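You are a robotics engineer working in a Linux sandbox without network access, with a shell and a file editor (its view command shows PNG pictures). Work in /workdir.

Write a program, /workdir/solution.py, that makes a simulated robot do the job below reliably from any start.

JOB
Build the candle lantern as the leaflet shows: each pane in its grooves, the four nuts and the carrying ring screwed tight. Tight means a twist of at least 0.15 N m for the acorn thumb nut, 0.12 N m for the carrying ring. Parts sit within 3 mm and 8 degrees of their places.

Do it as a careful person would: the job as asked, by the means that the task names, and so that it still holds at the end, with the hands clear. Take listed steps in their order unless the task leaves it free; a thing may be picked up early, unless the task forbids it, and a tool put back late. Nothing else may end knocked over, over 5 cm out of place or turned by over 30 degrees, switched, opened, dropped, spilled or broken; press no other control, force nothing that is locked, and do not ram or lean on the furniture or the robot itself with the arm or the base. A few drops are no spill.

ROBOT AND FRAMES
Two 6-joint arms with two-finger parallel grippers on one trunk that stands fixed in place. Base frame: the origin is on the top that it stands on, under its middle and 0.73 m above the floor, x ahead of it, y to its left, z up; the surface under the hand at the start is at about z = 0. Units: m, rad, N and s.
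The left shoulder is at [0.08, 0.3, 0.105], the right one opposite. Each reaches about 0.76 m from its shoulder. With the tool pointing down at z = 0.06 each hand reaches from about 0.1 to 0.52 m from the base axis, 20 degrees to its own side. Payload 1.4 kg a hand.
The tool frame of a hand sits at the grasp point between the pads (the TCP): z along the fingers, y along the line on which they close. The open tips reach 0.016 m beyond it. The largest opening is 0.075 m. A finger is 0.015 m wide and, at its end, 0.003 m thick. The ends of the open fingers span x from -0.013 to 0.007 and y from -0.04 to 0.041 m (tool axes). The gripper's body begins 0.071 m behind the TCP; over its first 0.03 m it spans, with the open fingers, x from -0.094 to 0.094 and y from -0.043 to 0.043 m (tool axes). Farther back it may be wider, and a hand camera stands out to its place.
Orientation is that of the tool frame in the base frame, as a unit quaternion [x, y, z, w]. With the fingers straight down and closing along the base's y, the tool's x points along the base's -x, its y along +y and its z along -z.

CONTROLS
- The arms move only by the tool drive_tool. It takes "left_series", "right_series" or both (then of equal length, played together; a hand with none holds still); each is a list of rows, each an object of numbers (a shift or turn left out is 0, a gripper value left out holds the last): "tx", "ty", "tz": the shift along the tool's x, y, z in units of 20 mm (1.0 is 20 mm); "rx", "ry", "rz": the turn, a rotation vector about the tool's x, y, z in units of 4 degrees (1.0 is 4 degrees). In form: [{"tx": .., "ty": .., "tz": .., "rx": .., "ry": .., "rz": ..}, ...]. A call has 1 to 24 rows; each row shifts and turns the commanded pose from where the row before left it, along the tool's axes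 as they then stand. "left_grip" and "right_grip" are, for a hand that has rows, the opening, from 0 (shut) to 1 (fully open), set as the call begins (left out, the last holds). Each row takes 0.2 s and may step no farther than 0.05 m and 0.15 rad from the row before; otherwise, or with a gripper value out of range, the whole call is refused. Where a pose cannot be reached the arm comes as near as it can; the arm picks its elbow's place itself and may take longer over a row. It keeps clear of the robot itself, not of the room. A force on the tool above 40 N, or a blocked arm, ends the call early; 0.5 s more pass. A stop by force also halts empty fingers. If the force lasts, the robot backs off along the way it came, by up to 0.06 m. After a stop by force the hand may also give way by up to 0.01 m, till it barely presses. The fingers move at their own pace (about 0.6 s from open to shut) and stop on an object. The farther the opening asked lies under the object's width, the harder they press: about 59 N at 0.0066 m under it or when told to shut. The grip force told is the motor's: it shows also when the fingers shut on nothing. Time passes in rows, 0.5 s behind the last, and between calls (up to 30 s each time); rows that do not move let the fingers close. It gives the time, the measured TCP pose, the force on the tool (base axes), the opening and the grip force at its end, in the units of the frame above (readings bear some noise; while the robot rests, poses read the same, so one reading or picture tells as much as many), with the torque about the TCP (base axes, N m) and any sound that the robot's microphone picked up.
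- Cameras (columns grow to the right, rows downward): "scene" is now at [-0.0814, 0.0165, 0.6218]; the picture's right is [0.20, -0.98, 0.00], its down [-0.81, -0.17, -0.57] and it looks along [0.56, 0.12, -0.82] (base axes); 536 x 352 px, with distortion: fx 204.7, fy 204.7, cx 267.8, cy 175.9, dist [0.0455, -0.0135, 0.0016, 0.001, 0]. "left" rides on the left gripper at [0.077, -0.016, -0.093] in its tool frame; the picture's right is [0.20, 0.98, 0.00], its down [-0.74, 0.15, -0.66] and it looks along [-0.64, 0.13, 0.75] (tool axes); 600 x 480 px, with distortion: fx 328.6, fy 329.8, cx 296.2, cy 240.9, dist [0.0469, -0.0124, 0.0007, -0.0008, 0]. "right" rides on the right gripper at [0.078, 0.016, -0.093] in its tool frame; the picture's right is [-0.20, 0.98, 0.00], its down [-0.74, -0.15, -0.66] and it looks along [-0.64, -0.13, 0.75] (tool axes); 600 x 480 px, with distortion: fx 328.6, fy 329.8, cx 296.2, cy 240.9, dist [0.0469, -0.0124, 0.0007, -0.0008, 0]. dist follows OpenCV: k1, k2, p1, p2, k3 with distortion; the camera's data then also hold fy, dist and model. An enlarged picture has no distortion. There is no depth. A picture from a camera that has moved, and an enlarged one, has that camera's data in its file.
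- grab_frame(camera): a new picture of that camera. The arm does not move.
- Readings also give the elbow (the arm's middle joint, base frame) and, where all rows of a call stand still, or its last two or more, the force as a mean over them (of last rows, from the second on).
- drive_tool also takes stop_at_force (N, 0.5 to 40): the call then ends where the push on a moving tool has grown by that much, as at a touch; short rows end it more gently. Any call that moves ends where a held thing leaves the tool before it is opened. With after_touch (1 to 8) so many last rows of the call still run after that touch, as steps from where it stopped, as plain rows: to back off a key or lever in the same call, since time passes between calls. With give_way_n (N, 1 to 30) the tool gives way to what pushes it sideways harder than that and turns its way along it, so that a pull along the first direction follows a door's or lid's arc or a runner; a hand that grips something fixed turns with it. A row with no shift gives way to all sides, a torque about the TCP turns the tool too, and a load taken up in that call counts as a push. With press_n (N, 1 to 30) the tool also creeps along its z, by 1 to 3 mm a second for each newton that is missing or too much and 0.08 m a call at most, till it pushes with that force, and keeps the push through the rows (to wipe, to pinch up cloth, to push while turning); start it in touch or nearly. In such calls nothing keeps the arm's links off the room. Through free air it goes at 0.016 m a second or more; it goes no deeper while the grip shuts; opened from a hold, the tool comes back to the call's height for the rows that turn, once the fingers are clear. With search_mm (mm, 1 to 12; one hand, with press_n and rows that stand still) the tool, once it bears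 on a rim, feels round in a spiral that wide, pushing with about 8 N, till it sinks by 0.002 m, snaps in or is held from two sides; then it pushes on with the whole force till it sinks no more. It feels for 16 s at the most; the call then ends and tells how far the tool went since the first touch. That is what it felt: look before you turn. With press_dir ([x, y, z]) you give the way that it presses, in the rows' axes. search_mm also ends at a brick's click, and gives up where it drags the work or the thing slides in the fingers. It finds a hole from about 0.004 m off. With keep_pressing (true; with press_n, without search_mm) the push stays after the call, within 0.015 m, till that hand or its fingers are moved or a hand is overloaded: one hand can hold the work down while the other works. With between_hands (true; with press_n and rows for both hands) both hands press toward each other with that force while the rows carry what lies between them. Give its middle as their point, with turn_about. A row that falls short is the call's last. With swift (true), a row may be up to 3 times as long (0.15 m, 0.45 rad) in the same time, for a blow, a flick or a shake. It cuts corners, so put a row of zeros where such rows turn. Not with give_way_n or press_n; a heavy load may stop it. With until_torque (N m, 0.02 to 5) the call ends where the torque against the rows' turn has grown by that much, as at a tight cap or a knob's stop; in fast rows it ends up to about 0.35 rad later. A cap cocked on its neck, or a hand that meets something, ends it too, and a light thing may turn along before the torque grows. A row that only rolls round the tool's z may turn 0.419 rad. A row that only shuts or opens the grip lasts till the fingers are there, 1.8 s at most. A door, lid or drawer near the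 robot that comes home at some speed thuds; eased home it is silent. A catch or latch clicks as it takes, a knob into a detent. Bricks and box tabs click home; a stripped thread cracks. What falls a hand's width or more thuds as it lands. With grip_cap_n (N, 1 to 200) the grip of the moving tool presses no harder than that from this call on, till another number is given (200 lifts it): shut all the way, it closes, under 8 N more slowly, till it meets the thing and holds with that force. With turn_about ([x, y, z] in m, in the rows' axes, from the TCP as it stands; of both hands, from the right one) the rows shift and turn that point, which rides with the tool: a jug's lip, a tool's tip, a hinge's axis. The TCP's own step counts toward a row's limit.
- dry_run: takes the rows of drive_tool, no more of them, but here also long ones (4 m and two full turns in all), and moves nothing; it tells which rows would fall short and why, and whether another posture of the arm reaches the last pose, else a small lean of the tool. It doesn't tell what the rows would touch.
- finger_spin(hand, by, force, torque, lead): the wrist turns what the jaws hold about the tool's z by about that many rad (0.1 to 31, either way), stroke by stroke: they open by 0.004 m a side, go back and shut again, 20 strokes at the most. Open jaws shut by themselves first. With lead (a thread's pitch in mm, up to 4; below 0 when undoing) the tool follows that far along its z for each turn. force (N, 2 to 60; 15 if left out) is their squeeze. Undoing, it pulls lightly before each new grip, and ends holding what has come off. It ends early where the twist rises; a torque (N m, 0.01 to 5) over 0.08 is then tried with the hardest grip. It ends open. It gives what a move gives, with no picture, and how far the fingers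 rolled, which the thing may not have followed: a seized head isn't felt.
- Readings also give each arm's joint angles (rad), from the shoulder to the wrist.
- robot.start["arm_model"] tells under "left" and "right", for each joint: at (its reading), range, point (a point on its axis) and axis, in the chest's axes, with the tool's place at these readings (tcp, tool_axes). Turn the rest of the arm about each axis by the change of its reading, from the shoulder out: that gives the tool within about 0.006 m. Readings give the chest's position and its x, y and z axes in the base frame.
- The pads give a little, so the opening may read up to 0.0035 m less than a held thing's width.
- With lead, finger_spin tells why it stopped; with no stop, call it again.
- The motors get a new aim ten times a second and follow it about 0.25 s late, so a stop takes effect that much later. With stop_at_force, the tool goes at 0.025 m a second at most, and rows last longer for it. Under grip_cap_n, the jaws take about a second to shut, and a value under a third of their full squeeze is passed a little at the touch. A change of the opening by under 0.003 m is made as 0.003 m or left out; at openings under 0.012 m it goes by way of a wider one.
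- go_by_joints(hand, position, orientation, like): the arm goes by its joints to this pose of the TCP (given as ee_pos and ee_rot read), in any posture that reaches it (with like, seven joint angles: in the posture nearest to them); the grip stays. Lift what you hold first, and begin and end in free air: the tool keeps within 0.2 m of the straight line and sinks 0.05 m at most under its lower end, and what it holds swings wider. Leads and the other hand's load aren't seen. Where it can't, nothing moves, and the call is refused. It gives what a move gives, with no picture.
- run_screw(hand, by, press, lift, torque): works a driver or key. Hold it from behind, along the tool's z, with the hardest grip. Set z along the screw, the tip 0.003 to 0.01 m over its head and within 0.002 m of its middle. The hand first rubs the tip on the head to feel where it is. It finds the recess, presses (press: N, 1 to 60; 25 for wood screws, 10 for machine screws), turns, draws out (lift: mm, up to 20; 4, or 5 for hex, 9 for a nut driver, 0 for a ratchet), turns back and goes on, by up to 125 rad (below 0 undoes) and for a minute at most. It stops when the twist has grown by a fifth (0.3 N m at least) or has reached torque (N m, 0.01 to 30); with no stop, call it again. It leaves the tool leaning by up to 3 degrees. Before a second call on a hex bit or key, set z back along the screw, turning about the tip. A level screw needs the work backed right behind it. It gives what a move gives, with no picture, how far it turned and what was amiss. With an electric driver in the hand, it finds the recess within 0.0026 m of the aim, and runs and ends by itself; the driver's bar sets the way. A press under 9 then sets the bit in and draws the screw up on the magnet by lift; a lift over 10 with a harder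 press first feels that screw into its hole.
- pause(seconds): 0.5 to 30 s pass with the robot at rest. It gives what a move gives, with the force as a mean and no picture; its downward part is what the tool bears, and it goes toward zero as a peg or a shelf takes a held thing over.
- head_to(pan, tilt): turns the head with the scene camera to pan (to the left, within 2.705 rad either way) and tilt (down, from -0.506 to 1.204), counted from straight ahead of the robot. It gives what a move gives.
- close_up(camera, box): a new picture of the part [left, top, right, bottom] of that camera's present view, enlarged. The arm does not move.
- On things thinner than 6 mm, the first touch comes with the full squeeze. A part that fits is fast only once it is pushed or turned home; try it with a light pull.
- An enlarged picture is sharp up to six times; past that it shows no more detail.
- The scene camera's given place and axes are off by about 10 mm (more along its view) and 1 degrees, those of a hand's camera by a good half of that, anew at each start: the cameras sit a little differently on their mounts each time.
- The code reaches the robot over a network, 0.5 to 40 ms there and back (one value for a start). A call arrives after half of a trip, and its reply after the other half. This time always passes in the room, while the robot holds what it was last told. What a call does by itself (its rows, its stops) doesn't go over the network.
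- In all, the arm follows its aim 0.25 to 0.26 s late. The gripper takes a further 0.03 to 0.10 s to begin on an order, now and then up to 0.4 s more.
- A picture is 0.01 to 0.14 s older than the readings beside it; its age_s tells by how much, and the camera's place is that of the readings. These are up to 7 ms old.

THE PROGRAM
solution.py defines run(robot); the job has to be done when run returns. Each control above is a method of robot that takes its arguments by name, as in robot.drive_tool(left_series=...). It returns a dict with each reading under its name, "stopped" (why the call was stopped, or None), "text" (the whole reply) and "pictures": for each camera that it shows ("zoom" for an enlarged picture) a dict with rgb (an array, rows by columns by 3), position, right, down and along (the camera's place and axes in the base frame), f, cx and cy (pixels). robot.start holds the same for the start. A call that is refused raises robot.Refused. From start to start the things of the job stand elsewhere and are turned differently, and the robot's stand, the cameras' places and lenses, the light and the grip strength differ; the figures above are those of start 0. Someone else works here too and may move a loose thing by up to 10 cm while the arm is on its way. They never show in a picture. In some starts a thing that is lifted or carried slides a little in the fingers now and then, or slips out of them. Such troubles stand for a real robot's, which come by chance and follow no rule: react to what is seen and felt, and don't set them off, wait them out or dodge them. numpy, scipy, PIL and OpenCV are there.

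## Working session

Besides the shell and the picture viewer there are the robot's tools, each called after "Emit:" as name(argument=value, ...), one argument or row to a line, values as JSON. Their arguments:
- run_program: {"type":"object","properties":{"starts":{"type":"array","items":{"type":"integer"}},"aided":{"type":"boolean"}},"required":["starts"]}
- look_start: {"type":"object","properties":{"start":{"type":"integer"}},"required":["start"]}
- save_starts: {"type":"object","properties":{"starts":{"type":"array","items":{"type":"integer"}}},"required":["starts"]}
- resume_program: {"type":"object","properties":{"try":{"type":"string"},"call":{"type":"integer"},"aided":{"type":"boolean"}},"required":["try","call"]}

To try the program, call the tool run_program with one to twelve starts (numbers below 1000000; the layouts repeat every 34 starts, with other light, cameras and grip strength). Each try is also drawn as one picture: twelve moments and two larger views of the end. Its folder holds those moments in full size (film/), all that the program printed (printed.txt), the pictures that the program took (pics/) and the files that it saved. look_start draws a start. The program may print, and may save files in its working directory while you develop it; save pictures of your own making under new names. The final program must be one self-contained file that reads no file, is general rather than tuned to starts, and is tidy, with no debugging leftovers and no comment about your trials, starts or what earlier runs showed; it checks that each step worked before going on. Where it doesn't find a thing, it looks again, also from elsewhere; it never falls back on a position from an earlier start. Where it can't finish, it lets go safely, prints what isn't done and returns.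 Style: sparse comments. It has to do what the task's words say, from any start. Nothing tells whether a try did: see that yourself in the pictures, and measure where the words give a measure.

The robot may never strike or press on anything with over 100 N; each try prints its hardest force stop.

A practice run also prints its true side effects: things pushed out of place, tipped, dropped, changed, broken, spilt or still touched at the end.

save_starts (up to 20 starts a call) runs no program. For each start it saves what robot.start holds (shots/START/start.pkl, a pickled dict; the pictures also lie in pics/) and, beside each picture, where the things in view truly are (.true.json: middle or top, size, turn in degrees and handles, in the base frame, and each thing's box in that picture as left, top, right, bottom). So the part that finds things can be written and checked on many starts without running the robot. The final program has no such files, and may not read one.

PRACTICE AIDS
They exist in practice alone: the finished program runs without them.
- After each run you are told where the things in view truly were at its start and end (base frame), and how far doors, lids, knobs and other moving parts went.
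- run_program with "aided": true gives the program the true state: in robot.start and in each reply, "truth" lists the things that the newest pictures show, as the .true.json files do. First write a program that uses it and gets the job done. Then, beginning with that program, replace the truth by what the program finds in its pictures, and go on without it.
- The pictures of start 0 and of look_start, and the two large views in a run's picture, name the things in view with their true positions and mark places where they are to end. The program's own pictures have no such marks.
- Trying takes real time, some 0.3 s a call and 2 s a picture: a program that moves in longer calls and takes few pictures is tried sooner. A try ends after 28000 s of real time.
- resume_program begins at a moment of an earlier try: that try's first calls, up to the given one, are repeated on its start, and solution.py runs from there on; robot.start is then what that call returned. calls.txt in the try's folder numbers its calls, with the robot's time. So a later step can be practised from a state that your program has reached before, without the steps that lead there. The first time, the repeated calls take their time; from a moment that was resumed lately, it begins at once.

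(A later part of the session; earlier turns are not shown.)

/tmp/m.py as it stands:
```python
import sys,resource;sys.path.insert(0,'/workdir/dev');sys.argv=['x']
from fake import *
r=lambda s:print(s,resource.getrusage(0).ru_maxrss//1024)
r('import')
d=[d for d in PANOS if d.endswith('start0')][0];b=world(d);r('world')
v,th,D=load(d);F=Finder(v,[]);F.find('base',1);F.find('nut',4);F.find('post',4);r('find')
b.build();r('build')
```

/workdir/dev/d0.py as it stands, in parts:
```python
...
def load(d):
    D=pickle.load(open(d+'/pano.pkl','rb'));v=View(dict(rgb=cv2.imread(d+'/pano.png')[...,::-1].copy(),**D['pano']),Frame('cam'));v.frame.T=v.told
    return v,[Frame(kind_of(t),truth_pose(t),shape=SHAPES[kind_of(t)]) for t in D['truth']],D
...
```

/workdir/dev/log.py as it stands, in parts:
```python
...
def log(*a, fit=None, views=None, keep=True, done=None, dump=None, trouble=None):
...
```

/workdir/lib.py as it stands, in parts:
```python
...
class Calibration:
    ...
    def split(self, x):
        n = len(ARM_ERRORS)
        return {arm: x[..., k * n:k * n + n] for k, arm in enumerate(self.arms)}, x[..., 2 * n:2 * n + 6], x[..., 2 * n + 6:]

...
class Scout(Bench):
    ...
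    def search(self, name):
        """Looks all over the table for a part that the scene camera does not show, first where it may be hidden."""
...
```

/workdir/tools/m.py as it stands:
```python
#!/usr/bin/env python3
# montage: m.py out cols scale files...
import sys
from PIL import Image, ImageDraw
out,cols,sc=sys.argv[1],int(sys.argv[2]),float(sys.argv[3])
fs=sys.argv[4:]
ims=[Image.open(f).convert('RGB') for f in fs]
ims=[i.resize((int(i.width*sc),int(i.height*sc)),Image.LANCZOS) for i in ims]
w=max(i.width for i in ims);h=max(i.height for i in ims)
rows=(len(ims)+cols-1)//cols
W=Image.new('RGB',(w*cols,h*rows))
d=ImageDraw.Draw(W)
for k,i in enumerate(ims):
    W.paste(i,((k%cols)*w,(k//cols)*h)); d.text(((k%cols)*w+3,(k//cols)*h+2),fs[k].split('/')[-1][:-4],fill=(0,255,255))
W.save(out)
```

View /tmp/a.png

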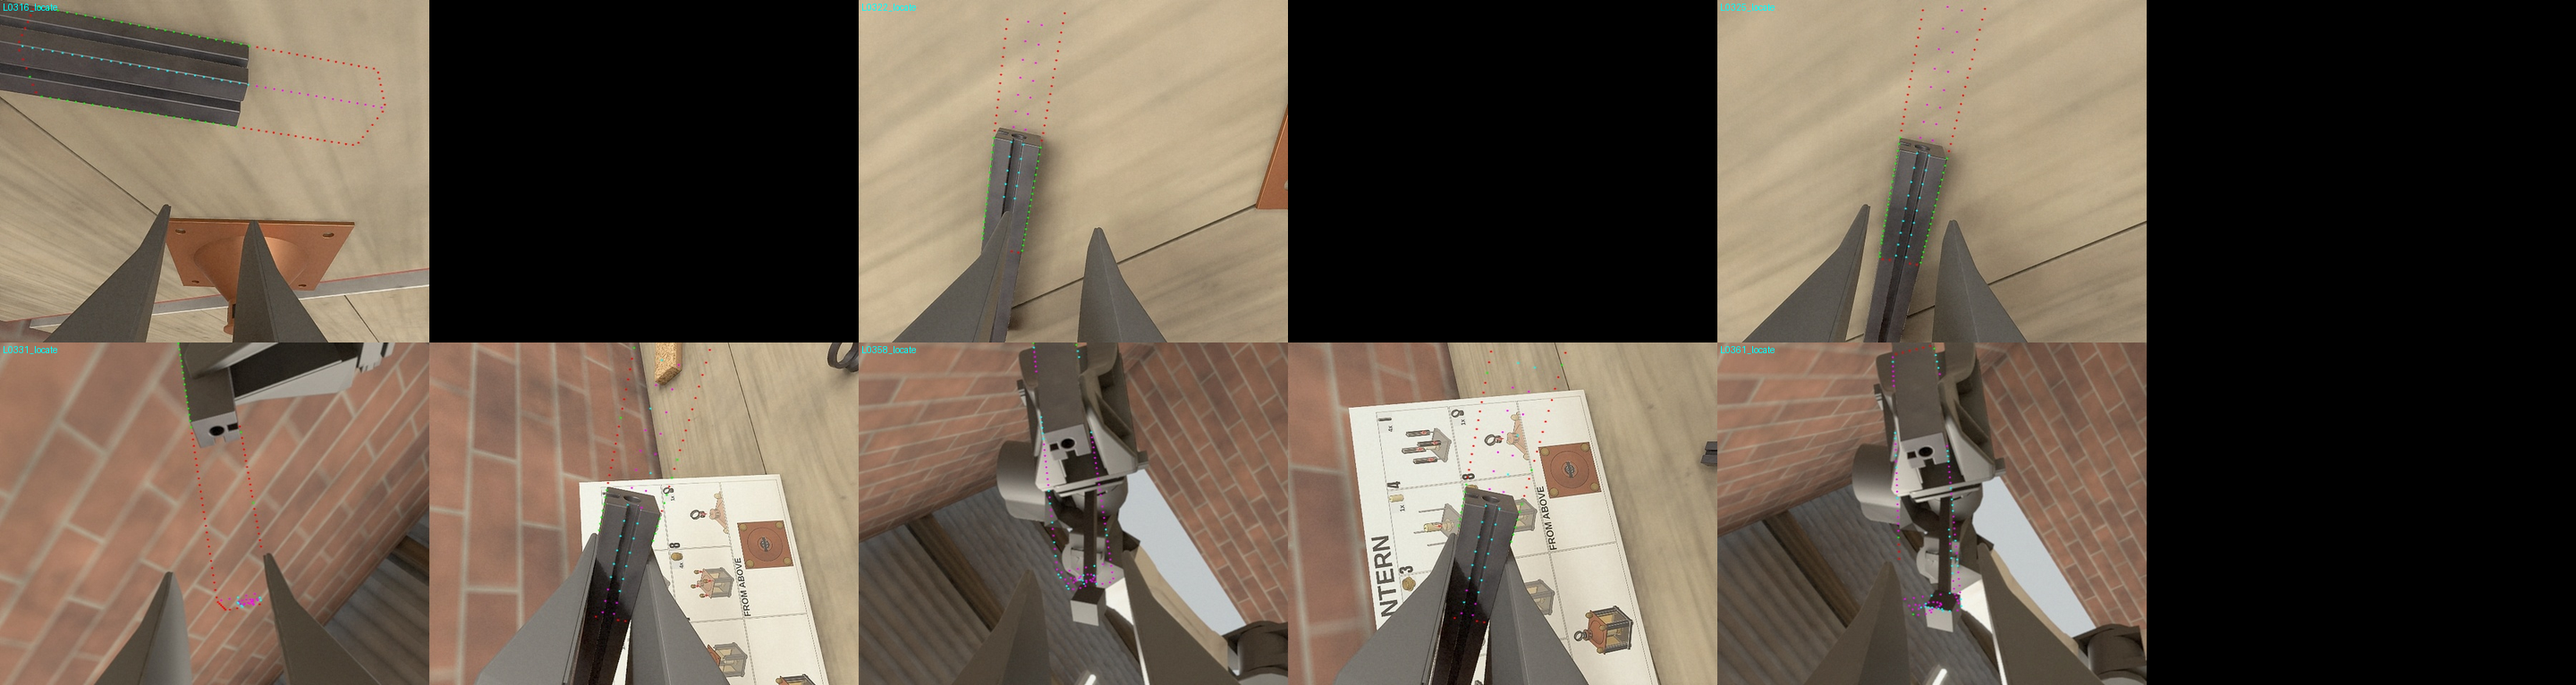

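```bash
cd /workdir && python3 - <<'E'
import glob,re
Q=[];P={}
for f in sorted(glob.glob('runs/04[78]_*/log.txt')):
    held=False;n=0
    for l in open(f):
        if 'gripped post' in l:held=True
        if '] done' in l or 'relocate' in l or 'slipped' in l:held=False
        m=re.search(r'locate post ([\d.]+)',l)
        if m and not held:Q.append((float(m[1]),f[5:17],l.split()[0]))
        m=re.search(r'inspect (\w+)',l)
        if m:name=m[1]
        if '] peck' in l or '] slot' in l:n+=1
        if '] done' in l and n:P.setdefault(name,[]).append(n);n=0
print(len(Q),sorted(Q)[:24])
for k,v in P.items():print(k,len(v),sorted(v)[::-1][:14])
E
ls shots/27 shots/27/pics shots/28/pics; python3 - <<'E'
import json
for s in (27,28):
    d=json.load(open(f'/workdir/shots/{s}/pics/000_scene.true.json'))
    for t in (d if isinstance(d,list) else d.get('things',d)):print(s,{k:v for k,v in t.items() if k!='box'})
E
python3 tools/m.py /tmp/a.png 2 1.8 shots/27/pics/000_scene.png shots/28/pics/000_scene.png; ls -d runs/*_start27 runs/*_start28 runs/*_start61 runs/*_start62 2>/dev/null
```

```text
279 [(0.496, '048_start111', '[323'), (0.556, '048_start109', '[322'), (0.563, '048_start109', '[316'), (0.586, '048_start109', '[325'), (0.697, '048_start109', '[428'), (0.711, '047_start92/', '[249'), (0.712, '047_start33/', '[311'), (0.712, '048_start109', '[426'), (0.732, '048_start110', '[318'), (0.733, '048_start109', '[463'), (0.741, '048_start102', '[413'), (0.744, '048_start114', '[221'), (0.745, '047_start72/', '[376'), (0.747, '048_start102', '[410'), (0.752, '048_start109', '[466'), (0.756, '047_start92/', '[247'), (0.764, '047_start33/', '[265'), (0.768, '047_start72/', '[373'), (0.768, '048_start110', '[320'), (0.786, '047_start32/', '[165'), (0.788, '048_start107', '[161'),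 (0.793, '047_start83/', '[342'), (0.804, '047_start33/', '[263'), (0.806, '047_start32/', '[252')]
socket 23 [6, 2, 1, 1, 1, 1, 1, 1, 1, 1, 1, 1, 1, 1]
candle 22 [2, 1, 1, 1, 1, 1, 1, 1, 1, 1, 1, 1, 1, 1]
post 88 [2, 2, 2, 1, 1, 1, 1, 1, 1, 1, 1, 1, 1, 1]
pane 88 [2, 2, 1, 1, 1, 1, 1, 1, 1, 1, 1, 1, 1, 1]
roof 22 [1, 1, 1, 1, 1, 1, 1, 1, 1, 1, 1, 1, 1, 1]
nut 87 [10, 6, 6, 6, 3, 2, 2, 2, 2, 2, 1, 1, 1, 1]
ring 21 [3, 3, 2, 1, 1, 1, 1, 1, 1, 1, 1, 1, 1, 1]
shots/27:
pics
start.pkl

shots/27/pics:
000_left.json
000_left.png
000_left.true.json
000_right.json
000_right.png
000_right.true.json
000_scene.json
000_scene.png
000_scene.true.json

shots/28/pics:
000_left.json
000_left.png
000_left.true.json
000_right.json
000_right.png
000_right.true.json
000_scene.json
000_scene.png
000_scene.true.json
27 {'name': 'lantern base', 'centre': [0.083, 0.12, 0.079], 'size': [0.132, 0.132, 0.157], 'yaw': -64.0, 'tilt': 0, 'foot_top_z': [0.0, 0.157]}
27 {'name': 'candle socket', 'centre': [0.676, 0.304, 0.018], 'size': [0.054, 0.054, 0.036], 'yaw': 45.0, 'tilt': 0, 'foot_top_z': [0.0, 0.036]}
27 {'name': 'wax candle', 'centre': [0.36, -0.087, 0.032], 'size': [0.035, 0.035, 0.064], 'yaw': 164.0, 'tilt': 0, 'foot_top_z': [0.0, 0.064]}
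27 {'name': 'grooved corner post', 'centre': [0.462, 0.294, 0.01], 'size': [0.02, 0.02, 0.125], 'yaw': -121.0, 'tilt': 90, 'foot_top_z': [0.0, 0.02]}
27 {'name': 'amber pane', 'centre': [0.176, 0.026, 0.067], 'size': [0.093, 0.003, 0.123], 'yaw': -146.0, 'tilt': 3, 'foot_top_z': [0.006, 0.129]}
27 {'name': 'grooved corner post', 'centre': [0.6, 0.215, 0.01], 'size': [0.02, 0.02, 0.125], 'yaw': -134.0, 'tilt': 90, 'foot_top_z': [0.0, 0.02]}
27 {'name': 'amber pane', 'centre': [0.202, -0.013, 0.067], 'size': [0.093, 0.003, 0.123], 'yaw': -146.0, 'tilt': 3, 'foot_top_z': [0.006, 0.129]}
27 {'name': 'grooved corner post', 'centre': [0.537, 0.358, 0.01], 'size': [0.02, 0.02, 0.125], 'yaw': -108.0, 'tilt': 90, 'foot_top_z': [0.0, 0.02]}
27 {'name': 'amber pane', 'centre': [0.223, -0.044, 0.067], 'size': [0.093, 0.003, 0.123], 'yaw': -146.0, 'tilt': 3, 'foot_top_z': [0.006, 0.129]}
27 {'name': 'grooved corner post', 'centre': [0.656, 0.465, 0.01], 'size': [0.02, 0.02, 0.125], 'yaw': -162.0, 'tilt': 90, 'foot_top_z': [0.0, 0.02]}
27 {'name': 'amber pane', 'centre': [0.246, -0.078, 0.067], 'size': [0.093, 0.003, 0.123], 'yaw': -146.0, 'tilt': 3, 'foot_top_z': [0.006, 0.129]}
27 {'name': 'lantern roof', 'centre': [0.519, 0.079, 0.037], 'size': [0.132, 0.132, 0.073], 'yaw': 38.0, 'tilt': 0, 'foot_top_z': [0.0, 0.073]}
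27 {'name': 'acorn thumb nut', 'centre': [0.309, -0.14, 0.015], 'size': [0.022, 0.022, 0.029], 'yaw': 124.0, 'tilt': 0, 'foot_top_z': [0.0, 0.029]}
27 {'name': 'acorn thumb nut', 'centre': [0.282, 0.063, 0.015], 'size': [0.022, 0.022, 0.029], 'yaw': 61.0, 'tilt': 0, 'foot_top_z': [0.0, 0.029]}
27 {'name': 'acorn thumb nut', 'centre': [0.531, 0.225, 0.015], 'size': [0.022, 0.022, 0.029], 'yaw': 41.0, 'tilt': 0, 'foot_top_z': [0.0, 0.029]}
27 {'name': 'acorn thumb nut', 'centre': [0.29, 0.243, 0.015], 'size': [0.022, 0.022, 0.029], 'yaw': 128.0, 'tilt': 0, 'foot_top_z': [0.0, 0.029]}
28 {'name': 'lantern base', 'centre': [0.298, 0.003, 0.079], 'size': [0.132, 0.132, 0.157], 'yaw': -91.0, 'tilt': 0, 'foot_top_z': [0.0, 0.157]}
28 {'name': 'candle socket', 'centre': [0.224, 0.145, 0.018], 'size': [0.054, 0.054, 0.036], 'yaw': -57.0, 'tilt': 0, 'foot_top_z': [0.0, 0.036]}
28 {'name': 'wax candle', 'centre': [0.468, 0.131, 0.032], 'size': [0.035, 0.035, 0.064], 'yaw': 38.0, 'tilt': 0, 'foot_top_z': [0.0, 0.064]}
28 {'name': 'grooved corner post', 'centre': [0.272, 0.232, 0.01], 'size': [0.02, 0.02, 0.125], 'yaw': -67.0, 'tilt': 90, 'foot_top_z': [0.0, 0.02]}
28 {'name': 'amber pane', 'centre': [0.19, -0.304, 0.024], 'size': [0.093, 0.003, 0.123], 'yaw': -92.0, 'tilt': 110, 'foot_top_z': [0.0, 0.049]}
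28 {'name': 'grooved corner post', 'centre': [0.338, 0.316, 0.01], 'size': [0.02, 0.02, 0.125], 'yaw': -85.0, 'tilt': 90, 'foot_top_z': [0.0, 0.02]}
28 {'name': 'amber pane', 'centre': [0.269, -0.299, 0.067], 'size': [0.093, 0.003, 0.123], 'yaw': -83.0, 'tilt': 5, 'foot_top_z': [0.006, 0.129]}
28 {'name': 'grooved corner post', 'centre': [0.389, 0.359, 0.01], 'size': [0.02, 0.02, 0.125], 'yaw': -93.0, 'tilt': 90, 'foot_top_z': [0.0, 0.02]}
28 {'name': 'amber pane', 'centre': [0.32, -0.294, 0.067], 'size': [0.093, 0.003, 0.123], 'yaw': -83.0, 'tilt': 5, 'foot_top_z': [0.006, 0.129]}
28 {'name': 'grooved corner post', 'centre': [0.261, 0.44, 0.01], 'size': [0.02, 0.02, 0.125], 'yaw': -117.0, 'tilt': 90, 'foot_top_z': [0.0, 0.02]}
28 {'name': 'amber pane', 'centre': [0.354, -0.287, 0.067], 'size': [0.093, 0.003, 0.123], 'yaw': -83.0, 'tilt': 3, 'foot_top_z': [0.006, 0.129]}
28 {'name': 'lantern roof', 'centre': [0.511, -0.1, 0.037], 'size': [0.132, 0.132, 0.073], 'yaw': -73.0, 'tilt': 0, 'foot_top_z': [0.0, 0.073]}
28 {'name': 'acorn thumb nut', 'centre': [0.288, -0.148, 0.015], 'size': [0.022, 0.022, 0.029], 'yaw': -179.0, 'tilt': 0, 'foot_top_z': [0.0, 0.029]}
28 {'name': 'acorn thumb nut', 'centre': [0.124, -0.021, 0.015], 'size': [0.022, 0.022, 0.029], 'yaw': 150.0, 'tilt': 0, 'foot_top_z': [0.0, 0.029]}
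28 {'name': 'acorn thumb nut', 'centre': [0.397, -0.006, 0.015], 'size': [0.022, 0.022, 0.029], 'yaw': -38.0, 'tilt': 0, 'foot_top_z': [0.0, 0.029]}
28 {'name': 'acorn thumb nut', 'centre': [0.398, 0.125, 0.015], 'size': [0.022, 0.022, 0.029], 'yaw': 34.0, 'tilt': 0, 'foot_top_z': [0.0, 0.029]}
runs/044_start27
runs/044_start28
```

View /tmp/a.png

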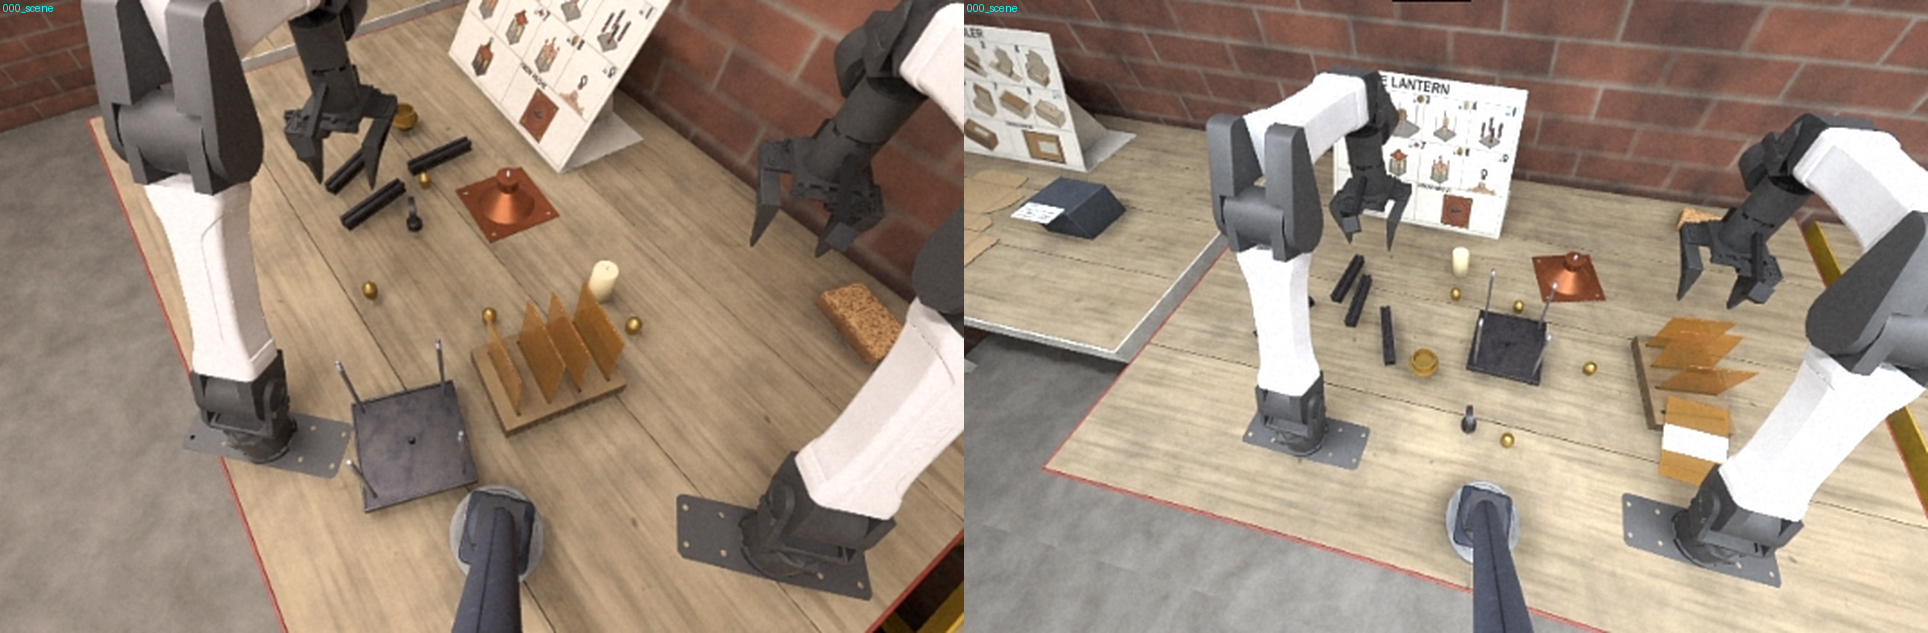

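```bash
cd /workdir && cat dev/fake.py && grep -n "SLOTS\|PANE_\|\"rack\"\|def rack\|def pane" -A1 src/20_shapes.py | head -60; grep -v "guess\|sight" runs/044_start27/log.txt | head -20 | cut -c1-200;  ls runs/044_start28 runs/044_start28/pics | head -70 | tr '\n' ' '; grep "survey\|TROUBLE\|done" runs/044_start28/log.txt | head -30 | cut -c1-160
```

```text
"""Kinematic dry run of the whole program with perfect sight."""
from lay import *
import lib,time,sys,os,traceback
VERB=os.environ.get('V');OUT=[]
def log(*a,**k):
    if a[0]=='TROUBLE' and sum('!!' in o for o in OUT)>1:raise SystemError(a[1])
    if VERB and a[0] not in('settle','miss','peck','stroke','slot','at grip'):print(*[round(float(x),2) if isinstance(x,(float,np.floating)) else x for x in a])
    if a[0]=='plan':OUT.append('%s%s%.1f'%(a[1][:2],a[3][0].upper(),a[2]))
    if a[0]=='passes':OUT[-1]+='>%.1f'%a[1]
    if a[0]=='relocate':OUT.append('(mv %s %.1f)'%(a[1],a[2]))
    if a[0]=='drag':OUT.append('(drag %d,%d)'%(1000*norm(a[1]-B[0].base.T[:2,3]),wrap(a[2]*DEG-yaw_of(B[0].base.T))/DEG))
    if a[0]=='gripped' and a[4]:OUT.append('/%d'%round(a[4]))
    if a[0]=='site':OUT.append('site%.2f'%a[1])
    if a[0]=='strokes':OUT.append('s%d'%a[3])
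    if a[0]=='TROUBLE':OUT.append('!!'+str(a[1]))
lib.log=log;lib.mmdeg=lambda x:np.r_[x[:3]*1000,x[3:]/DEG];B=[None]
class Robot:
    Refused=KeyError
    def __init__(s,n):s.start=pickle.load(open(f'/workdir/shots/{n}/start.pkl','rb'));s.t=0;s.turned={}
def send(arm,path,gap=None,**o):
    b=B[0];b.robot.t+=.5+.2*len(path);arm.aim=np.array(path[-1]);arm.update(arm.aim)
    if slack(arm.side,np.array(path)).min()<-.02:OUT.append('!!slack%.2f'%slack(arm.side,np.array(path)).min())
    if len(path)>1 and norm(path[0]-path[-1])>1e-6:
        P=cloud_of(b.other(arm).bodies+[b.mast]);c=arm.clearance(np.array(path),P).min()
        near=apply(arm.hand.pose,[0,0,.005]);P=cloud_of([f for f in b.things if f is not arm.load]);fr=arm.frames(np.array(path))
        c2=min(HANDS[arm.side].nearest(fr[-1],P).min(),*[sh.nearest(fr[k],P).min() for k,sh in ARM_LINKS.items()])
        st=[f.name for f in traceback.extract_stack()]
        if (c<-.001 or c2<.002) and 'drag' not in st:OUT.append('<%s %s>'%('.'.join(st[-5:-2]),limits(b,arm,np.array(path),arm.gap,[],0,True)))
    if gap is not None:
        if gap==0:
            p=apply(arm.hand.pose,[0,0,.005]);f=min(b.things,key=lambda f:norm(cloud_of([f])-p).min()-.02*(f.name in('ring','nut','socket','candle')))
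            gap=.0055 if f.name=='base' else float(np.min(HOLDS[f.name].width)) if f.name in HOLDS else 0
        arm.squeeze=10*(gap<=arm.gap);arm.gap=gap
        for finger,side in zip(arm.fingers,(1,-1)):finger.T=shift(y=side*gap/2)
Arm.send=send
_sw=Strokes.swing
def swing(s,angle,pace,press=0,**o):
    if o and s.turned>2*PI*1.8:s.turned=2*PI*6;return 'torque'
    return _sw(s,angle,pace,press,**o)
Strokes.swing=swing
def inspect(b,arm,doubt,limit):
    if not b.watching and limit<.0005:b.watching=b.watch(b.other(arm),arm.load.pose[:3,3],np.cross([0,0,1],unit(arm.hand.pose[:3,1])))
    return True
def grooves(b,post):
    m=apply(post.pose,post.shape.core);b.watch(b.left if m[Y]>0 else b.right,m,post.pose[:3,Z],.7);post.T=post.T@FOUR_WAYS[b.rng.integers(4)];post.shape=SHAPES['grooved post']
Builder.locate=lambda *a:None;Builder.inspect=inspect;Builder.sits=lambda *a:True;Builder.find_grooves=grooves
Builder.survey=lambda b:[b.park(a) for a in b.arms]
def limits(b,arm,q,gap,ignore,headroom=.008,other=False):
    frames=arm.frames(q);R={}
    for name,points in [(f.name,cloud_of([f])) for f in b.things+[b.mast]+b.other(arm).bodies*other if f not in ignore and f is not arm.load]+[('fence',apply(a.pedestal.pose,FENCE.cloud)) for a in b.arms]:
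        for k,shape in ARM_LINKS.items():
            if name!='fence':R['L%d-'%k+name]=min(R.get('L%d-'%k+name,1),((shape.nearest(frames[k],points)-.008)*FAR/(FAR-.008)).min())
        for n,(T,shape,m) in zip('hff',gripper(arm.side,frames[-1],gap,headroom)):R[n+'-'+name]=min(R.get(n+'-'+name,1),(shape.nearest(T,points)-m).min())
    for n,(T,shape,m) in zip('hff',gripper(arm.side,frames[-1],gap,headroom)):
        c=apply(T,shape.corners);R[n+'-table']=c[...,2].min()-m;R[n+'-self']=ARM_LINKS[1].distance(apply(inv(frames[1]),c)).min()
    return ' '.join('%s%+d'%(k,round(v*1000)) for k,v in R.items() if v<.007)
def why(b,part,poses,top=HOVER,turns=STILL):
    W=tool_ways(part.name,poses,top,turns);W=W[HOLDS[part.name].allows(W,top==HOVER)]
    for arm in b.arms:
        q=arm.joints(W);c=comfort(arm.side,q);e=b.ease(arm,W,HOLDS[part.name].gap,[part]);ks=np.flatnonzero(c>.2);ks=ks[np.argsort(-e[ks])]
        print('   ',arm.name,len(ks),*['| e%.2f c%.2f t%d h%d %s'%(e[k],c[k],np.arccos(-W[k,0,2,2])/DEG,np.arctan2(W[k,0,1,2],W[k,0,0,2])/DEG,limits(b,arm,q[k],HOLDS[part.name].gap,[part])) for k in ks[np.unique(np.int32(np.array([0,.1,.5])*len(ks)))[:len(ks)]]])
_f=Builder.fetch
def fetch(b,part,seats,top,turns=STILL):
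    try:return _f(b,part,seats,top,turns)
    except Trouble as t:
        if os.environ.get('W') and 'cannot be' in str(t):
            print(t,'part',part.pose[:2,3].round(2),round(yaw_of(part.pose)/DEG),'base',b.base.T[:2,3].round(2),round(yaw_of(b.base.T)/DEG),'seat',(b.base.pose@seats[0])[:2,3].round(2))
            why(b,part,part.pose@HOLDS[part.name].symmetry);why(b,part,b.base.pose@seats,top,turns);raise SystemError
        raise
Builder.fetch=fetch
_r=Bench.route
def route(b,arm,goal,gap):
    p=_r(b,arm,goal,gap)
    if p is None and os.environ.get('W'):print('NO ROUTE',OUT[-1],arm.name,arm.q.round(2),goal.round(2),limits(b,arm,arm.q[None],gap,[],0,True),'/',limits(b,arm,goal[None],gap,[],0,True),arm.frames(goal)[-1][:3,2:].T.round(2).ravel())
    return p
Bench.route=route
def world(n,spin=0):
    W=pickle.load(open('/workdir/dev/worlds.pkl','rb'))[int(n)];b=B[0]=Builder(Robot(n))
    for a in b.arms:a.update(b.parking(a));a.aim=a.q;a.wall=W['wall']
    b.things=[Frame(k,T,shape=SHAPES[k]) for k,T in W['things']]+[Frame('leaflet',T,shape=Shape().solid(c,PAPER,outline=False)) for T,c in W['leaflet']]
    b.base=b.loose('base')[0];b.base.T=b.base.T@turn(Z,spin*DEG)
    for p in b.loose('pane'):p.attach(b.loose('rack')[0])
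    for k,c in COUNTS.items():
        if len(b.loose(k))<c:
            f=Frame(k,shape=SHAPES[k]);f.T=shift(*b.rng.choice(b.free_spots(f)));b.things.append(f)
    OUT.clear()
    return b
Builder.regain=lambda *a:None;Builder.examine=lambda *a:None
if __name__=='__main__':
  for n in sys.argv[1:]:
    b=world(n,float(os.environ.get('SPIN',0)));t0=time.process_time()
    if os.environ.get('TOUR'):OUT.append('tour %d %d'%tuple(len(b.tour(a,[b.base]+b.loose('roof'),9)) for a in b.arms))
    import signal;signal.signal(signal.SIGALRM,lambda *a:1/0);signal.alarm(int(os.environ.get('T',100)))
    try:b.build()
    except SystemError:pass
    except Exception:OUT.append(traceback.format_exc()[-int(os.environ.get('TB',160)):])
    print(n,' '.join(OUT),'sim %ds cpu %ds'%(b.robot.t,time.process_time()-t0),flush=True)
9:PANE_HALF, PANE_HEIGHT = 0.0465, 0.123
10-ROOF_PLATE, ROOF_CAP, STUD_TOP = 0.003, 0.061, 0.073
--
15:SLOTS = [shift(0, y, 0.006) for y in (-0.063, -0.021, 0.021, 0.063)]
16-CORNERS = turn(Z, degrees(0, 270, 90)) @ shift(-ROD_AT, -ROD_AT)
--
244:    "pane": Shape().box((-PANE_HALF, PANE_HALF), (-0.0015, 0.0015), (0, PANE_HEIGHT), AMBER),
245:    "rack": Shape(0.006).box((-0.06, 0.06), (-0.085, 0.085), (0, 0.03), WOOD),
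246-    "roof": roof_shape(),
[37 c13 70s cpu21] survey {'roof': 1, 'pane': 4, 'post': 4, 'socket': 1, 'candle': 0, 'ring': 1, 'nut': 4}
[49 c37 168s cpu25] stays base 0.732 1.18
[50 c38 169s cpu25] stays roof 0.951 1.27
   !! 39 drive_tool stopped in row 13 (right hand): the force on the tool passed its limit at 51 N (the readings are from after the stop); the commanded pose is now the measured one []
[51 c39 179s cpu27] TROUBLE the right arm was stopped in row 13 (right hand): the force on the tool passed its limit at 51 N (the readings are from after the stop); the commanded pose is now the measu
[52 c47 191s cpu28] base False 0.587 [-0.03  2.32 -0.   -0.02 -0.   -1.69]
[53 c47 197s cpu33] base True 0.647 [ 3.86 -2.58 -0.   -0.   -0.    3.44]
[82 c47 214s cpu44] survey {'roof': 1, 'pane': 4, 'post': 4, 'socket': 1, 'candle': 1, 'ring': 1, 'nut': 4}
[83 c54 236s cpu44] base False 0.659 [-0.04  0.01  0.    0.   -0.    0.02]
[112 c54 262s cpu56] survey {'roof': 1, 'pane': 4, 'post': 4, 'socket': 1, 'candle': 1, 'ring': 1, 'nut': 4}
[124 c78 347s cpu59] stays base 0.671 0.528
[125 c79 349s cpu59] stays roof 0.933 1.606
   !! 80 drive_tool stopped in row 13 (right hand): the force on the tool passed its limit at 46 N (the readings are from after the stop); the commanded pose is now the measured one []
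[126 c80 357s cpu62] TROUBLE the right arm was stopped in row 13 (right hand): the force on the tool passed its limit at 46 N (the readings are from after the stop); the commanded pose is now the meas
[127 c88 368s cpu62] base False 0.67 [ 0.08  0.49 -0.    0.03  0.01 -0.04]
[156 c88 377s cpu71] survey {'roof': 1, 'pane': 4, 'post': 4, 'socket': 1, 'candle': 1, 'ring': 1, 'nut': 4}
[157 c95 396s cpu72] base False 0.659 [-0.32 -0.06 -0.    0.02  0.    0.04]
[185 c95 416s cpu80] survey {'roof': 1, 'pane': 4, 'post': 4, 'socket': 1, 'candle': 1, 'ring': 1, 'nut': 4}
[197 c119 507s cpu83] stays base 0.68 0.576
[198 c120 509s cpu83] stays roof 0.933 1.891
runs/044_start28: F0101.pkl F0104.pkl F0113.pkl F0116.pkl F0120.pkl F0127.pkl F0130.pkl F0132.pkl F0139.pkl F0142.pkl F0146.pkl F0154.pkl F0168.pkl F0170.pkl F0181.pkl F0187.pkl F0189.pkl F0195.pkl F0197.pkl F0205.pkl F0206.pkl F0211.pkl F0221.pkl F0223.pkl F0228.pkl F0231.pkl F0240.pkl F0241.pkl F0247.pkl F0257.pkl F0259.pkl F0265.pkl F0268.pkl F0275.pkl F0277.pkl F0286.pkl F0287.pkl F0291.pkl F0301.pkl F0303.pkl F0309.pkl F0312.pkl F0319.pkl F0321.pkl F0328.pkl F0330.pkl F0338.pkl F0339.pkl F0343.pkl F0347.pkl F0357.pkl F0360.pkl F0383.pkl F0386.pkl F0395.pkl F0396.pkl F0399.pkl F0404.pkl F0409.pkl F0415.pkl F0421.pkl F0424.pkl F0447.pkl F0449.pkl F0456.pkl F0457.pkl F0465.pkl F0471.pkl F0477.pkl [38 c13 68s cpu20] survey {'roof': 1, 'pane': 4, 'post': 4, 'socket': 1, 'candle': 1, 'ring': 1, 'nut': 4}
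[95 c68 273s cpu40] survey {'roof': 1, 'pane': 4, 'post': 4, 'socket': 1, 'candle': 1, 'ring': 1, 'nut': 4}
[96 c68 273s cpu40] done calibrate so0 ca0 po0 pa0 ro0 nu0 ri0
[99 c68 274s cpu40] done place_base so0 ca0 po0 pa0 ro0 nu0 ri0
[128 c98 359s cpu43] done advance so1 ca0 po0 pa0 ro0 nu0 ri0
[155 c125 427s cpu46] done advance so1 ca1 po0 pa0 ro0 nu0 ri0
[157 c125 427s cpu46] done place_base so1 ca1 po0 pa0 ro0 nu0 ri0
[180 c139 475s cpu47] done make_room so1 ca1 po0 pa0 ro0 nu0 ri0
[222 c189 646s cpu50] done advance so1 ca1 po1 pa0 ro0 nu0 ri0
[258 c231 771s cpu52] done advance so1 ca1 po2 pa0 ro0 nu0 ri0
[302 c285 964s cpu55] done advance so1 ca1 po3 pa0 ro0 nu0 ri0
[358 c361 1220s cpu59] done advance so1 ca1 po4 pa0 ro0 nu0 ri0
[361 c365 1234s cpu60] TROUBLE the pane is not where it was
[381 c374 1256s cpu67] survey {'roof': 1, 'pane': 4, 'post': 0, 'socket': 0, 'candle': 0, 'ring': 1, 'nut': 4}
[422 c425 1388s cpu72] done advance so1 ca1 po4 pa1 ro0 nu0 ri0
[425 c429 1400s cpu73] TROUBLE the pane is not where it was
[445 c438 1420s cpu79] survey {'roof': 1, 'pane': 3, 'post': 0, 'socket': 0, 'candle': 0, 'ring': 1, 'nut': 4}
[478 c477 1549s cpu83] done advance so1 ca1 po4 pa2 ro0 nu0 ri0
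[481 c481 1565s cpu84] TROUBLE the pane is not where it was
[501 c490 1588s cpu90] survey {'roof': 1, 'pane': 2, 'post': 0, 'socket': 0, 'candle': 0, 'ring': 1, 'nut': 4}
[504 c493 1608s cpu91] TROUBLE the pane is not where it was
[524 c503 1635s cpu97] survey {'roof': 1, 'pane': 2, 'post': 0, 'socket': 0, 'candle': 0, 'ring': 1, 'nut': 4}
[527 c506 1654s cpu98] TROUBLE the pane is not where it was
[547 c515 1679s cpu104] survey {'roof': 1, 'pane': 2, 'post': 0, 'socket': 0, 'candle': 0, 'ring': 1, 'nut': 4}
[551 c517 1692s cpu104] TROUBLE the pane is not where it was
[571 c526 1713s cpu110] survey {'roof': 1, 'pane': 2, 'post': 0, 'socket': 0, 'candle': 0, 'ring': 1, 'nut': 4}
[575 c529 1731s cpu111] TROUBLE the pane is not where it was
[595 c539 1756s cpu117] survey {'roof': 1, 'pane': 2, 'post': 0, 'socket': 0, 'candle': 0, 'ring': 1, 'nut': 4}
[645 c605 1982s cpu129] done advance so1 ca1 po4 pa3 ro0 nu0 ri0
[648 c609 1997s cpu130] TROUBLE the pane is not where it was
```

Emit:
save_starts(
  starts=[62,96,61],
)

```text
shots/62: start.pkl, pics/000_scene.true.json, pics/000_right.true.json, pics/000_left.true.json
shots/96: start.pkl, pics/000_scene.true.json, pics/000_right.true.json, pics/000_left.true.json
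shots/61: start.pkl, pics/000_scene.true.json, pics/000_right.true.json, pics/000_left.true.json
```

```bash
cd /workdir && sed -n 80,290p src/40_arm.py; cat src/35_kin.py
```

```text
        frames, torque = chain(self.side, q), np.zeros(np.shape(q))
        for link, mass, centre in MASSES:
            point = frames[link][..., :3, :3] @ centre + frames[link][..., :3, 3]
            for k in range(1, link + 1):
                lever, axis = point - frames[k][..., :3, 3], frames[k][..., :3, JOINT_AXES[k]]
                torque[..., k] += 9.8 * mass * (lever[..., 0] * axis[..., 1] - lever[..., 1] * axis[..., 0])
        return errors[..., :6] + errors[..., 6:12] * torque

    def seat(self, errors):
        return SHOULDER[self.side] @ from_twist(errors[..., 12:18]) @ inv(SHOULDER[self.side])

    def frames(self, q, errors=None):
        errors = self.errors if errors is None else errors
        seat = self.seat(errors)
        return [seat @ T for T in chain(self.side, q + self.bend(q, errors))]

    def joints(self, poses):
        true = joints_for(self.side, inv(self.seat(self.errors)) @ poses)
        return true - self.bend(true - self.errors[:6], self.errors)

    def update(self, q):
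        self.q = q
        frames = self.frames(q)
        self.hand.T = self.fix @ frames[-1]
        for link, k in zip(self.links, ARM_LINKS):
            link.T = frames[k]

    def correct(self, errors):
        self.errors, self.fix = errors, np.eye(4)
        self.camera.frame.T = self.mount @ from_twist(errors[18:])
        self.update(self.q)

    def read(self, reply):
        pose = shift(*reply[self.name + "_ee_pos"])
        pose[:3, :3] = Rotation.from_quat(reply[self.name + "_ee_rot"]).as_matrix()
        self.update(joints_for(self.side, pose))
        self.gap = reply[self.name + "_finger_gap"]
        self.squeeze = reply[self.name + "_finger_force"]
        self.force = np.array(reply[self.name + "_ft_force"])
        self.torque = np.array(reply[self.name + "_ft_torque"])
        for finger, side in zip(self.fingers, (1, -1)):
            finger.T = shift(y=side * self.gap / 2)

    def snapshot(self, points):
        """A view that stays where it was taken when the arm moves on."""
        view = self.camera.look(points)
        view.frame = Frame("eye", self.camera.frame.pose)
        return view

    def trust(self):
        """Keeps what a fit found for the hand's pose, until the arm travels on."""
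        self.fix = self.hand.T @ inv(self.frames(self.q)[-1])

    def unload(self):
        part, self.load = self.load, None
        if part.parent is self.grasp:
            part.attach(None)
        self.grasp.T = np.eye(4)
        return part

    def send(self, path, gap=None, **options):
        """Plays one row for each set of joint angles; tells whether the call was stopped."""
        path = np.clip(path, *LIMITS[self.side] + [[0.015], [-0.015]])
        for first in range(0, len(path), 24):
            pose, rows = chain(self.side, self.aim)[-1], []
            for goal in chain(self.side, path[first:first + 24])[-1]:
                step = to_twist(inv(pose) @ goal).round(4)  # the controller's resolution
                rows.append(dict(zip(ROW_KEYS, (step / ROW_UNITS).tolist())))
                pose = pose @ from_twist(step)
            options[self.name + "_series"] = rows
            if gap is not None:
                options[self.name + "_grip"] = float(np.clip(gap / OPEN, 0, 1))
            reply = self.robot.drive_tool(**options)
            self.read(reply)
            stopped = reply["stopped"] or ("out of reach" in reply["text"] and "out of reach")
            self.aim = self.q if stopped else joints_for(self.side, pose)
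            if self.load and (self.gap < max(self.held_gap - 0.0025, 0.0008) or self.squeeze < 0.5):
                raise Lost(self.unload(), "slipped out of the fingers")
            if reply["stopped"] and not options.keys() & {"stop_at_force", "until_torque"}:
                raise Trouble(f"the {self.name} arm was {reply['stopped']}")
            if stopped:
                return stopped
        return None

    def play(self, path, pace=1.0, **options):
        """Follows a dense joint path with a soft start and end."""
        path = np.r_[[self.aim], path]
        poses = chain(self.side, path)[-1]
        steps = to_twist(inv(poses[:-1]) @ poses[1:])
        length = np.max([norm(steps[:, :3]) / 0.045, norm(steps[:, 3:]) / 0.135, abs(np.diff(path, axis=0)).max(1) / 0.2], 0)
        length = np.r_[0, np.cumsum(length / pace + 1e-9)]
        count = int(length[-1] + min(1.5, 2 * length[-1])) + 1
        share = np.minimum(1, (np.minimum(np.arange(count), np.arange(count)[::-1]) + 1) / 2.6)
        while share.max() / share.sum() * length[-1] > 1:
            share = np.insert(share, len(share) // 2, 1)
        at = np.cumsum(share) / share.sum() * length[-1]
        return self.send(np.column_stack([np.interp(at, length, column) for column in path.T]), **options)

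    def follow(self, poses, pace=0.3, **options):
        return self.play(self.joints(inv(self.fix) @ poses) + self.lag, pace, **options)

    @property
    def commanded(self):
        return self.fix @ self.frames(self.aim - self.lag)[-1]

    def glide(self, goal, pace=0.3, **options):
        """Moves the tool straight to the goal."""
        return self.follow(between(self.commanded, goal, np.linspace(0, 1, 21)[1:]), pace, **options)

    def settle(self, goal, within=0.0008, tries=3, tips=None):
        """Goes to the goal through free air and makes up for friction and sag; tips are points in the tool's frame."""
        if norm(to_twist(inv(goal) @ self.commanded) * REACH) > within / 2:
            self.glide(goal)
        for attempt in range(tries):
            miss = norm(to_twist(inv(goal) @ self.hand.pose) * REACH)
            log("settle", self.name, mmdeg(to_twist(inv(goal) @ self.hand.pose)), self.lag * 1000)
            if tips is not None:
                miss = max(miss / 3, norm((apply(goal, tips) - apply(self.hand.pose, tips))[:, :2]).max())
            if miss < within:
                break
            self.lag += (0.9 if miss > 0.002 else 0.55) * (self.aim - self.q - self.lag)
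            self.follow(goal[None], 1.0)

    def grip(self, gap, force=200, rows=2):
        self.send(np.tile(self.aim, (rows, 1)), gap, grip_cap_n=force)

    def clearance(self, q, points, gap=None, load=None, headroom=0):
        """How far the arm keeps from the points, the table, the wall and itself; load is a shape and its pose in the hand."""
        frames = self.frames(q)
        ends = gripper(self.side, frames[-1], self.gap if gap is None else gap, headroom)
        if load is not None:
            ends.append((frames[-1] @ load[1], load[0], 0))
        with_pedestal = np.r_[points, apply(self.pedestal.pose, FENCE.cloud)]
        room = [shape.nearest(frames[k], points) - 0.008 for k, shape in ARM_LINKS.items()]
        room = [np.min(room, 0) * FAR / (FAR - 0.008)]
        for T, shape, margin in ends:
            corners = apply(T, shape.corners)
            room += [shape.nearest(T, with_pedestal) - margin, self.leeway(corners) - margin,
                     ARM_LINKS[1].distance(apply(inv(frames[1]), corners)).min(1) * 1.1 - 0.002]
        room += [self.leeway(apply(frames[k], ARM_LINKS[k].corners)) - 0.02 for k in (2, 3)]
        return np.min(room, 0)

    def leeway(self, corners):
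        return np.minimum(corners[..., Z], -apply(inv(self.wall), corners)[..., X]).min(-1)


class Calibration:
    """Finds the errors of the arms and of the scene camera from sightings of things that stand on the table."""

    def __init__(self, arms, head, targets):
        self.arms, self.head, self.targets = arms, head, targets
        self.sightings, self.mounts = [], []
        self.head_error = np.zeros(6)

    @staticmethod
    def weight(information, floor):
        return np.linalg.cholesky(np.linalg.inv(np.linalg.inv(information + np.eye(6)) + np.diag(floor ** 2))).T

    def add_mount(self, arm, information):
        self.mounts.append((arm, arm.camera.frame.T, self.weight(information, spread(0.2, 0.2, 0.5, 0.1, 0.1, 0.1))))

    def add(self, arm, target, information):
        """Notes where a camera (the scene's without an arm) was fitted to be, relative to a target."""
        camera = arm.camera if arm else self.head
        self.sightings.append((arm, arm.q if arm else None, self.targets.index(target), inv(target.pose) @ camera.frame.pose,
                               self.weight(information, spread(0.4, 0.4, 0.5, 0.08, 0.08, 0.08))))

    def split(self, x):
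        n = len(ARM_ERRORS)
        return {arm: x[..., k * n:k * n + n] for k, arm in enumerate(self.arms)}, x[..., 2 * n:2 * n + 6], x[..., 2 * n + 6:]

    def misses(self, x):
        errors, head, places = self.split(x)
        targets = flat(places[:, 0::3], places[:, 1::3], places[:, 2::3])
        out = []
        for owner in (*self.arms, None):
            some = [s for s in self.sightings if s[0] is owner]
            if not some:
                continue
            _, q, place, seen, weight = map(np.array, zip(*some))
            if owner:
                e = errors[owner]
                camera = owner.frames(q, e[:, None])[-1] @ (owner.mount @ from_twist(e[:, 18:]))[:, None]
            else:
                camera = (self.head.told @ from_twist(head))[:, None]
            out.append((weight @ to_twist(inv(targets[:, place] @ seen) @ camera)[..., None])[..., 0])
        for arm, seen, weight in self.mounts:
            out.append((to_twist(inv(seen) @ arm.mount @ from_twist(errors[arm][:, 18:])) @ weight.T)[:, None])
        return np.concatenate(out, 1)

    def solve(self):
        places = np.ravel([(*f.T[:2, 3], yaw_of(f.T)) for f in self.targets])
        sigma = np.r_[ARM_ERRORS, ARM_ERRORS, HEAD_ERRORS, np.tile([0.05, 0.05, 0.3], len(self.targets))]
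        x = np.concatenate([arm.errors for arm in self.arms] + [self.head_error, places])
        mean = np.r_[np.zeros(len(x) - len(places)), places]
        for tolerance in (100, 20, 5, 4):
            misses = self.misses(x + np.r_[np.zeros((1, len(x))), np.diag(sigma * 1e-3)])
            trust = 1 / np.sqrt(1 + np.sum(misses[0] ** 2, 1, keepdims=True) / tolerance ** 2)
            J = ((misses[1:] - misses[0]) * trust * 1e3).reshape(len(x), -1)
            gradient = J @ (misses[0] * trust).ravel() + (x - mean) / np.maximum(sigma, 1e-9)
            x = x - sigma * np.linalg.solve(J @ J.T + np.eye(len(x)), gradient)
        errors, self.head_error, places = self.split(x)
        for target, place in zip(self.targets, places.reshape(-1, 3)):
            target.T = flat(*place)
        self.head.frame.T = self.head.told @ from_twist(self.head_error)
        for arm in self.arms:
            arm.correct(errors[arm])
        return norm(misses[0])
# -------------------------------------------------------------- kinematics

JOINT_AXES = Z, Y, Y, Y, X, Z
LINKS = shift(0.02), shift(z=0.2641), shift(-0.06, 0, 0.245), shift(z=0.0741), np.eye(4), shift(0.044, 0, 0.1662)
SHOULDER = {side: shift(0.06, 0.3 * side, 0.105) for side in (1, -1)}
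LIMITS = {side: np.array([sorted((-3.019 * side, 2.583 * side)), (-1.536, 2.059), (0.035, 3.054), (-1.536, 1.536),
                          (-1.536, 1.536), (-2.059, 2.059)]).T for side in (1, -1)}


def chain(side, q):
    """The frames of the six joints and of the tool."""
    T, frames = SHOULDER[side], []
    for k, (axis, link) in enumerate(zip(JOINT_AXES, LINKS)):
        frames.append(T @ turn(axis, q[..., k]))
        T = frames[-1] @ link
    return frames + [T]


def joints_for(side, T):
    """Joint angles for tool poses; a pose beyond reach gets a stretched elbow."""
    wrist = (T @ inv(LINKS[5]))[..., :3, 3] - SHOULDER[side][:3, 3]
    q1 = np.arctan2(wrist[..., 1], wrist[..., 0])
    M = turn(Z, -q1) @ T
    pitch = (np.arctan2(M[..., 0, 2], M[..., 2, 2]) + 1) % (2 * PI) - 1
    out = np.hypot(wrist[..., 0], wrist[..., 1]) - 0.02 - 0.0741 * np.sin(pitch)
    up = wrist[..., 2] - 0.0741 * np.cos(pitch)
    a, b = 0.2641, np.hypot(0.06, 0.245)
    bend = np.arccos(np.clip((out ** 2 + up ** 2 - a * a - b * b) / (2 * a * b), -1, 1))
    q2 = np.arctan2(out, up) - np.arctan2(b * np.sin(bend), a + b * np.cos(bend))
    q3 = bend + np.arctan2(0.06, 0.245)
    return np.stack([q1, q2, q3, pitch - q2 - q3, -np.arcsin(np.clip(M[..., 1, 2], -1, 1)),
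                     np.arctan2(M[..., 1, 0], M[..., 1, 1])], -1)


def slack(side, q):
    """How far the joints are from their limits, and the arm from being stretched, leaning far back or singular."""
    low, high = LIMITS[side]
    upper, fore, hand = np.moveaxis(np.cumsum(q[..., 1:4], -1), -1, 0)
    wrist_out = 0.02 + 0.2641 * np.sin(upper) + 0.245 * np.sin(fore) - 0.06 * np.cos(fore) + 0.0741 * np.sin(hand)
    return np.min([np.minimum(q - low, high - q).min(-1), q[..., 2] - 0.6, upper + 0.85, 6 * (wrist_out - 0.05)], 0)
```

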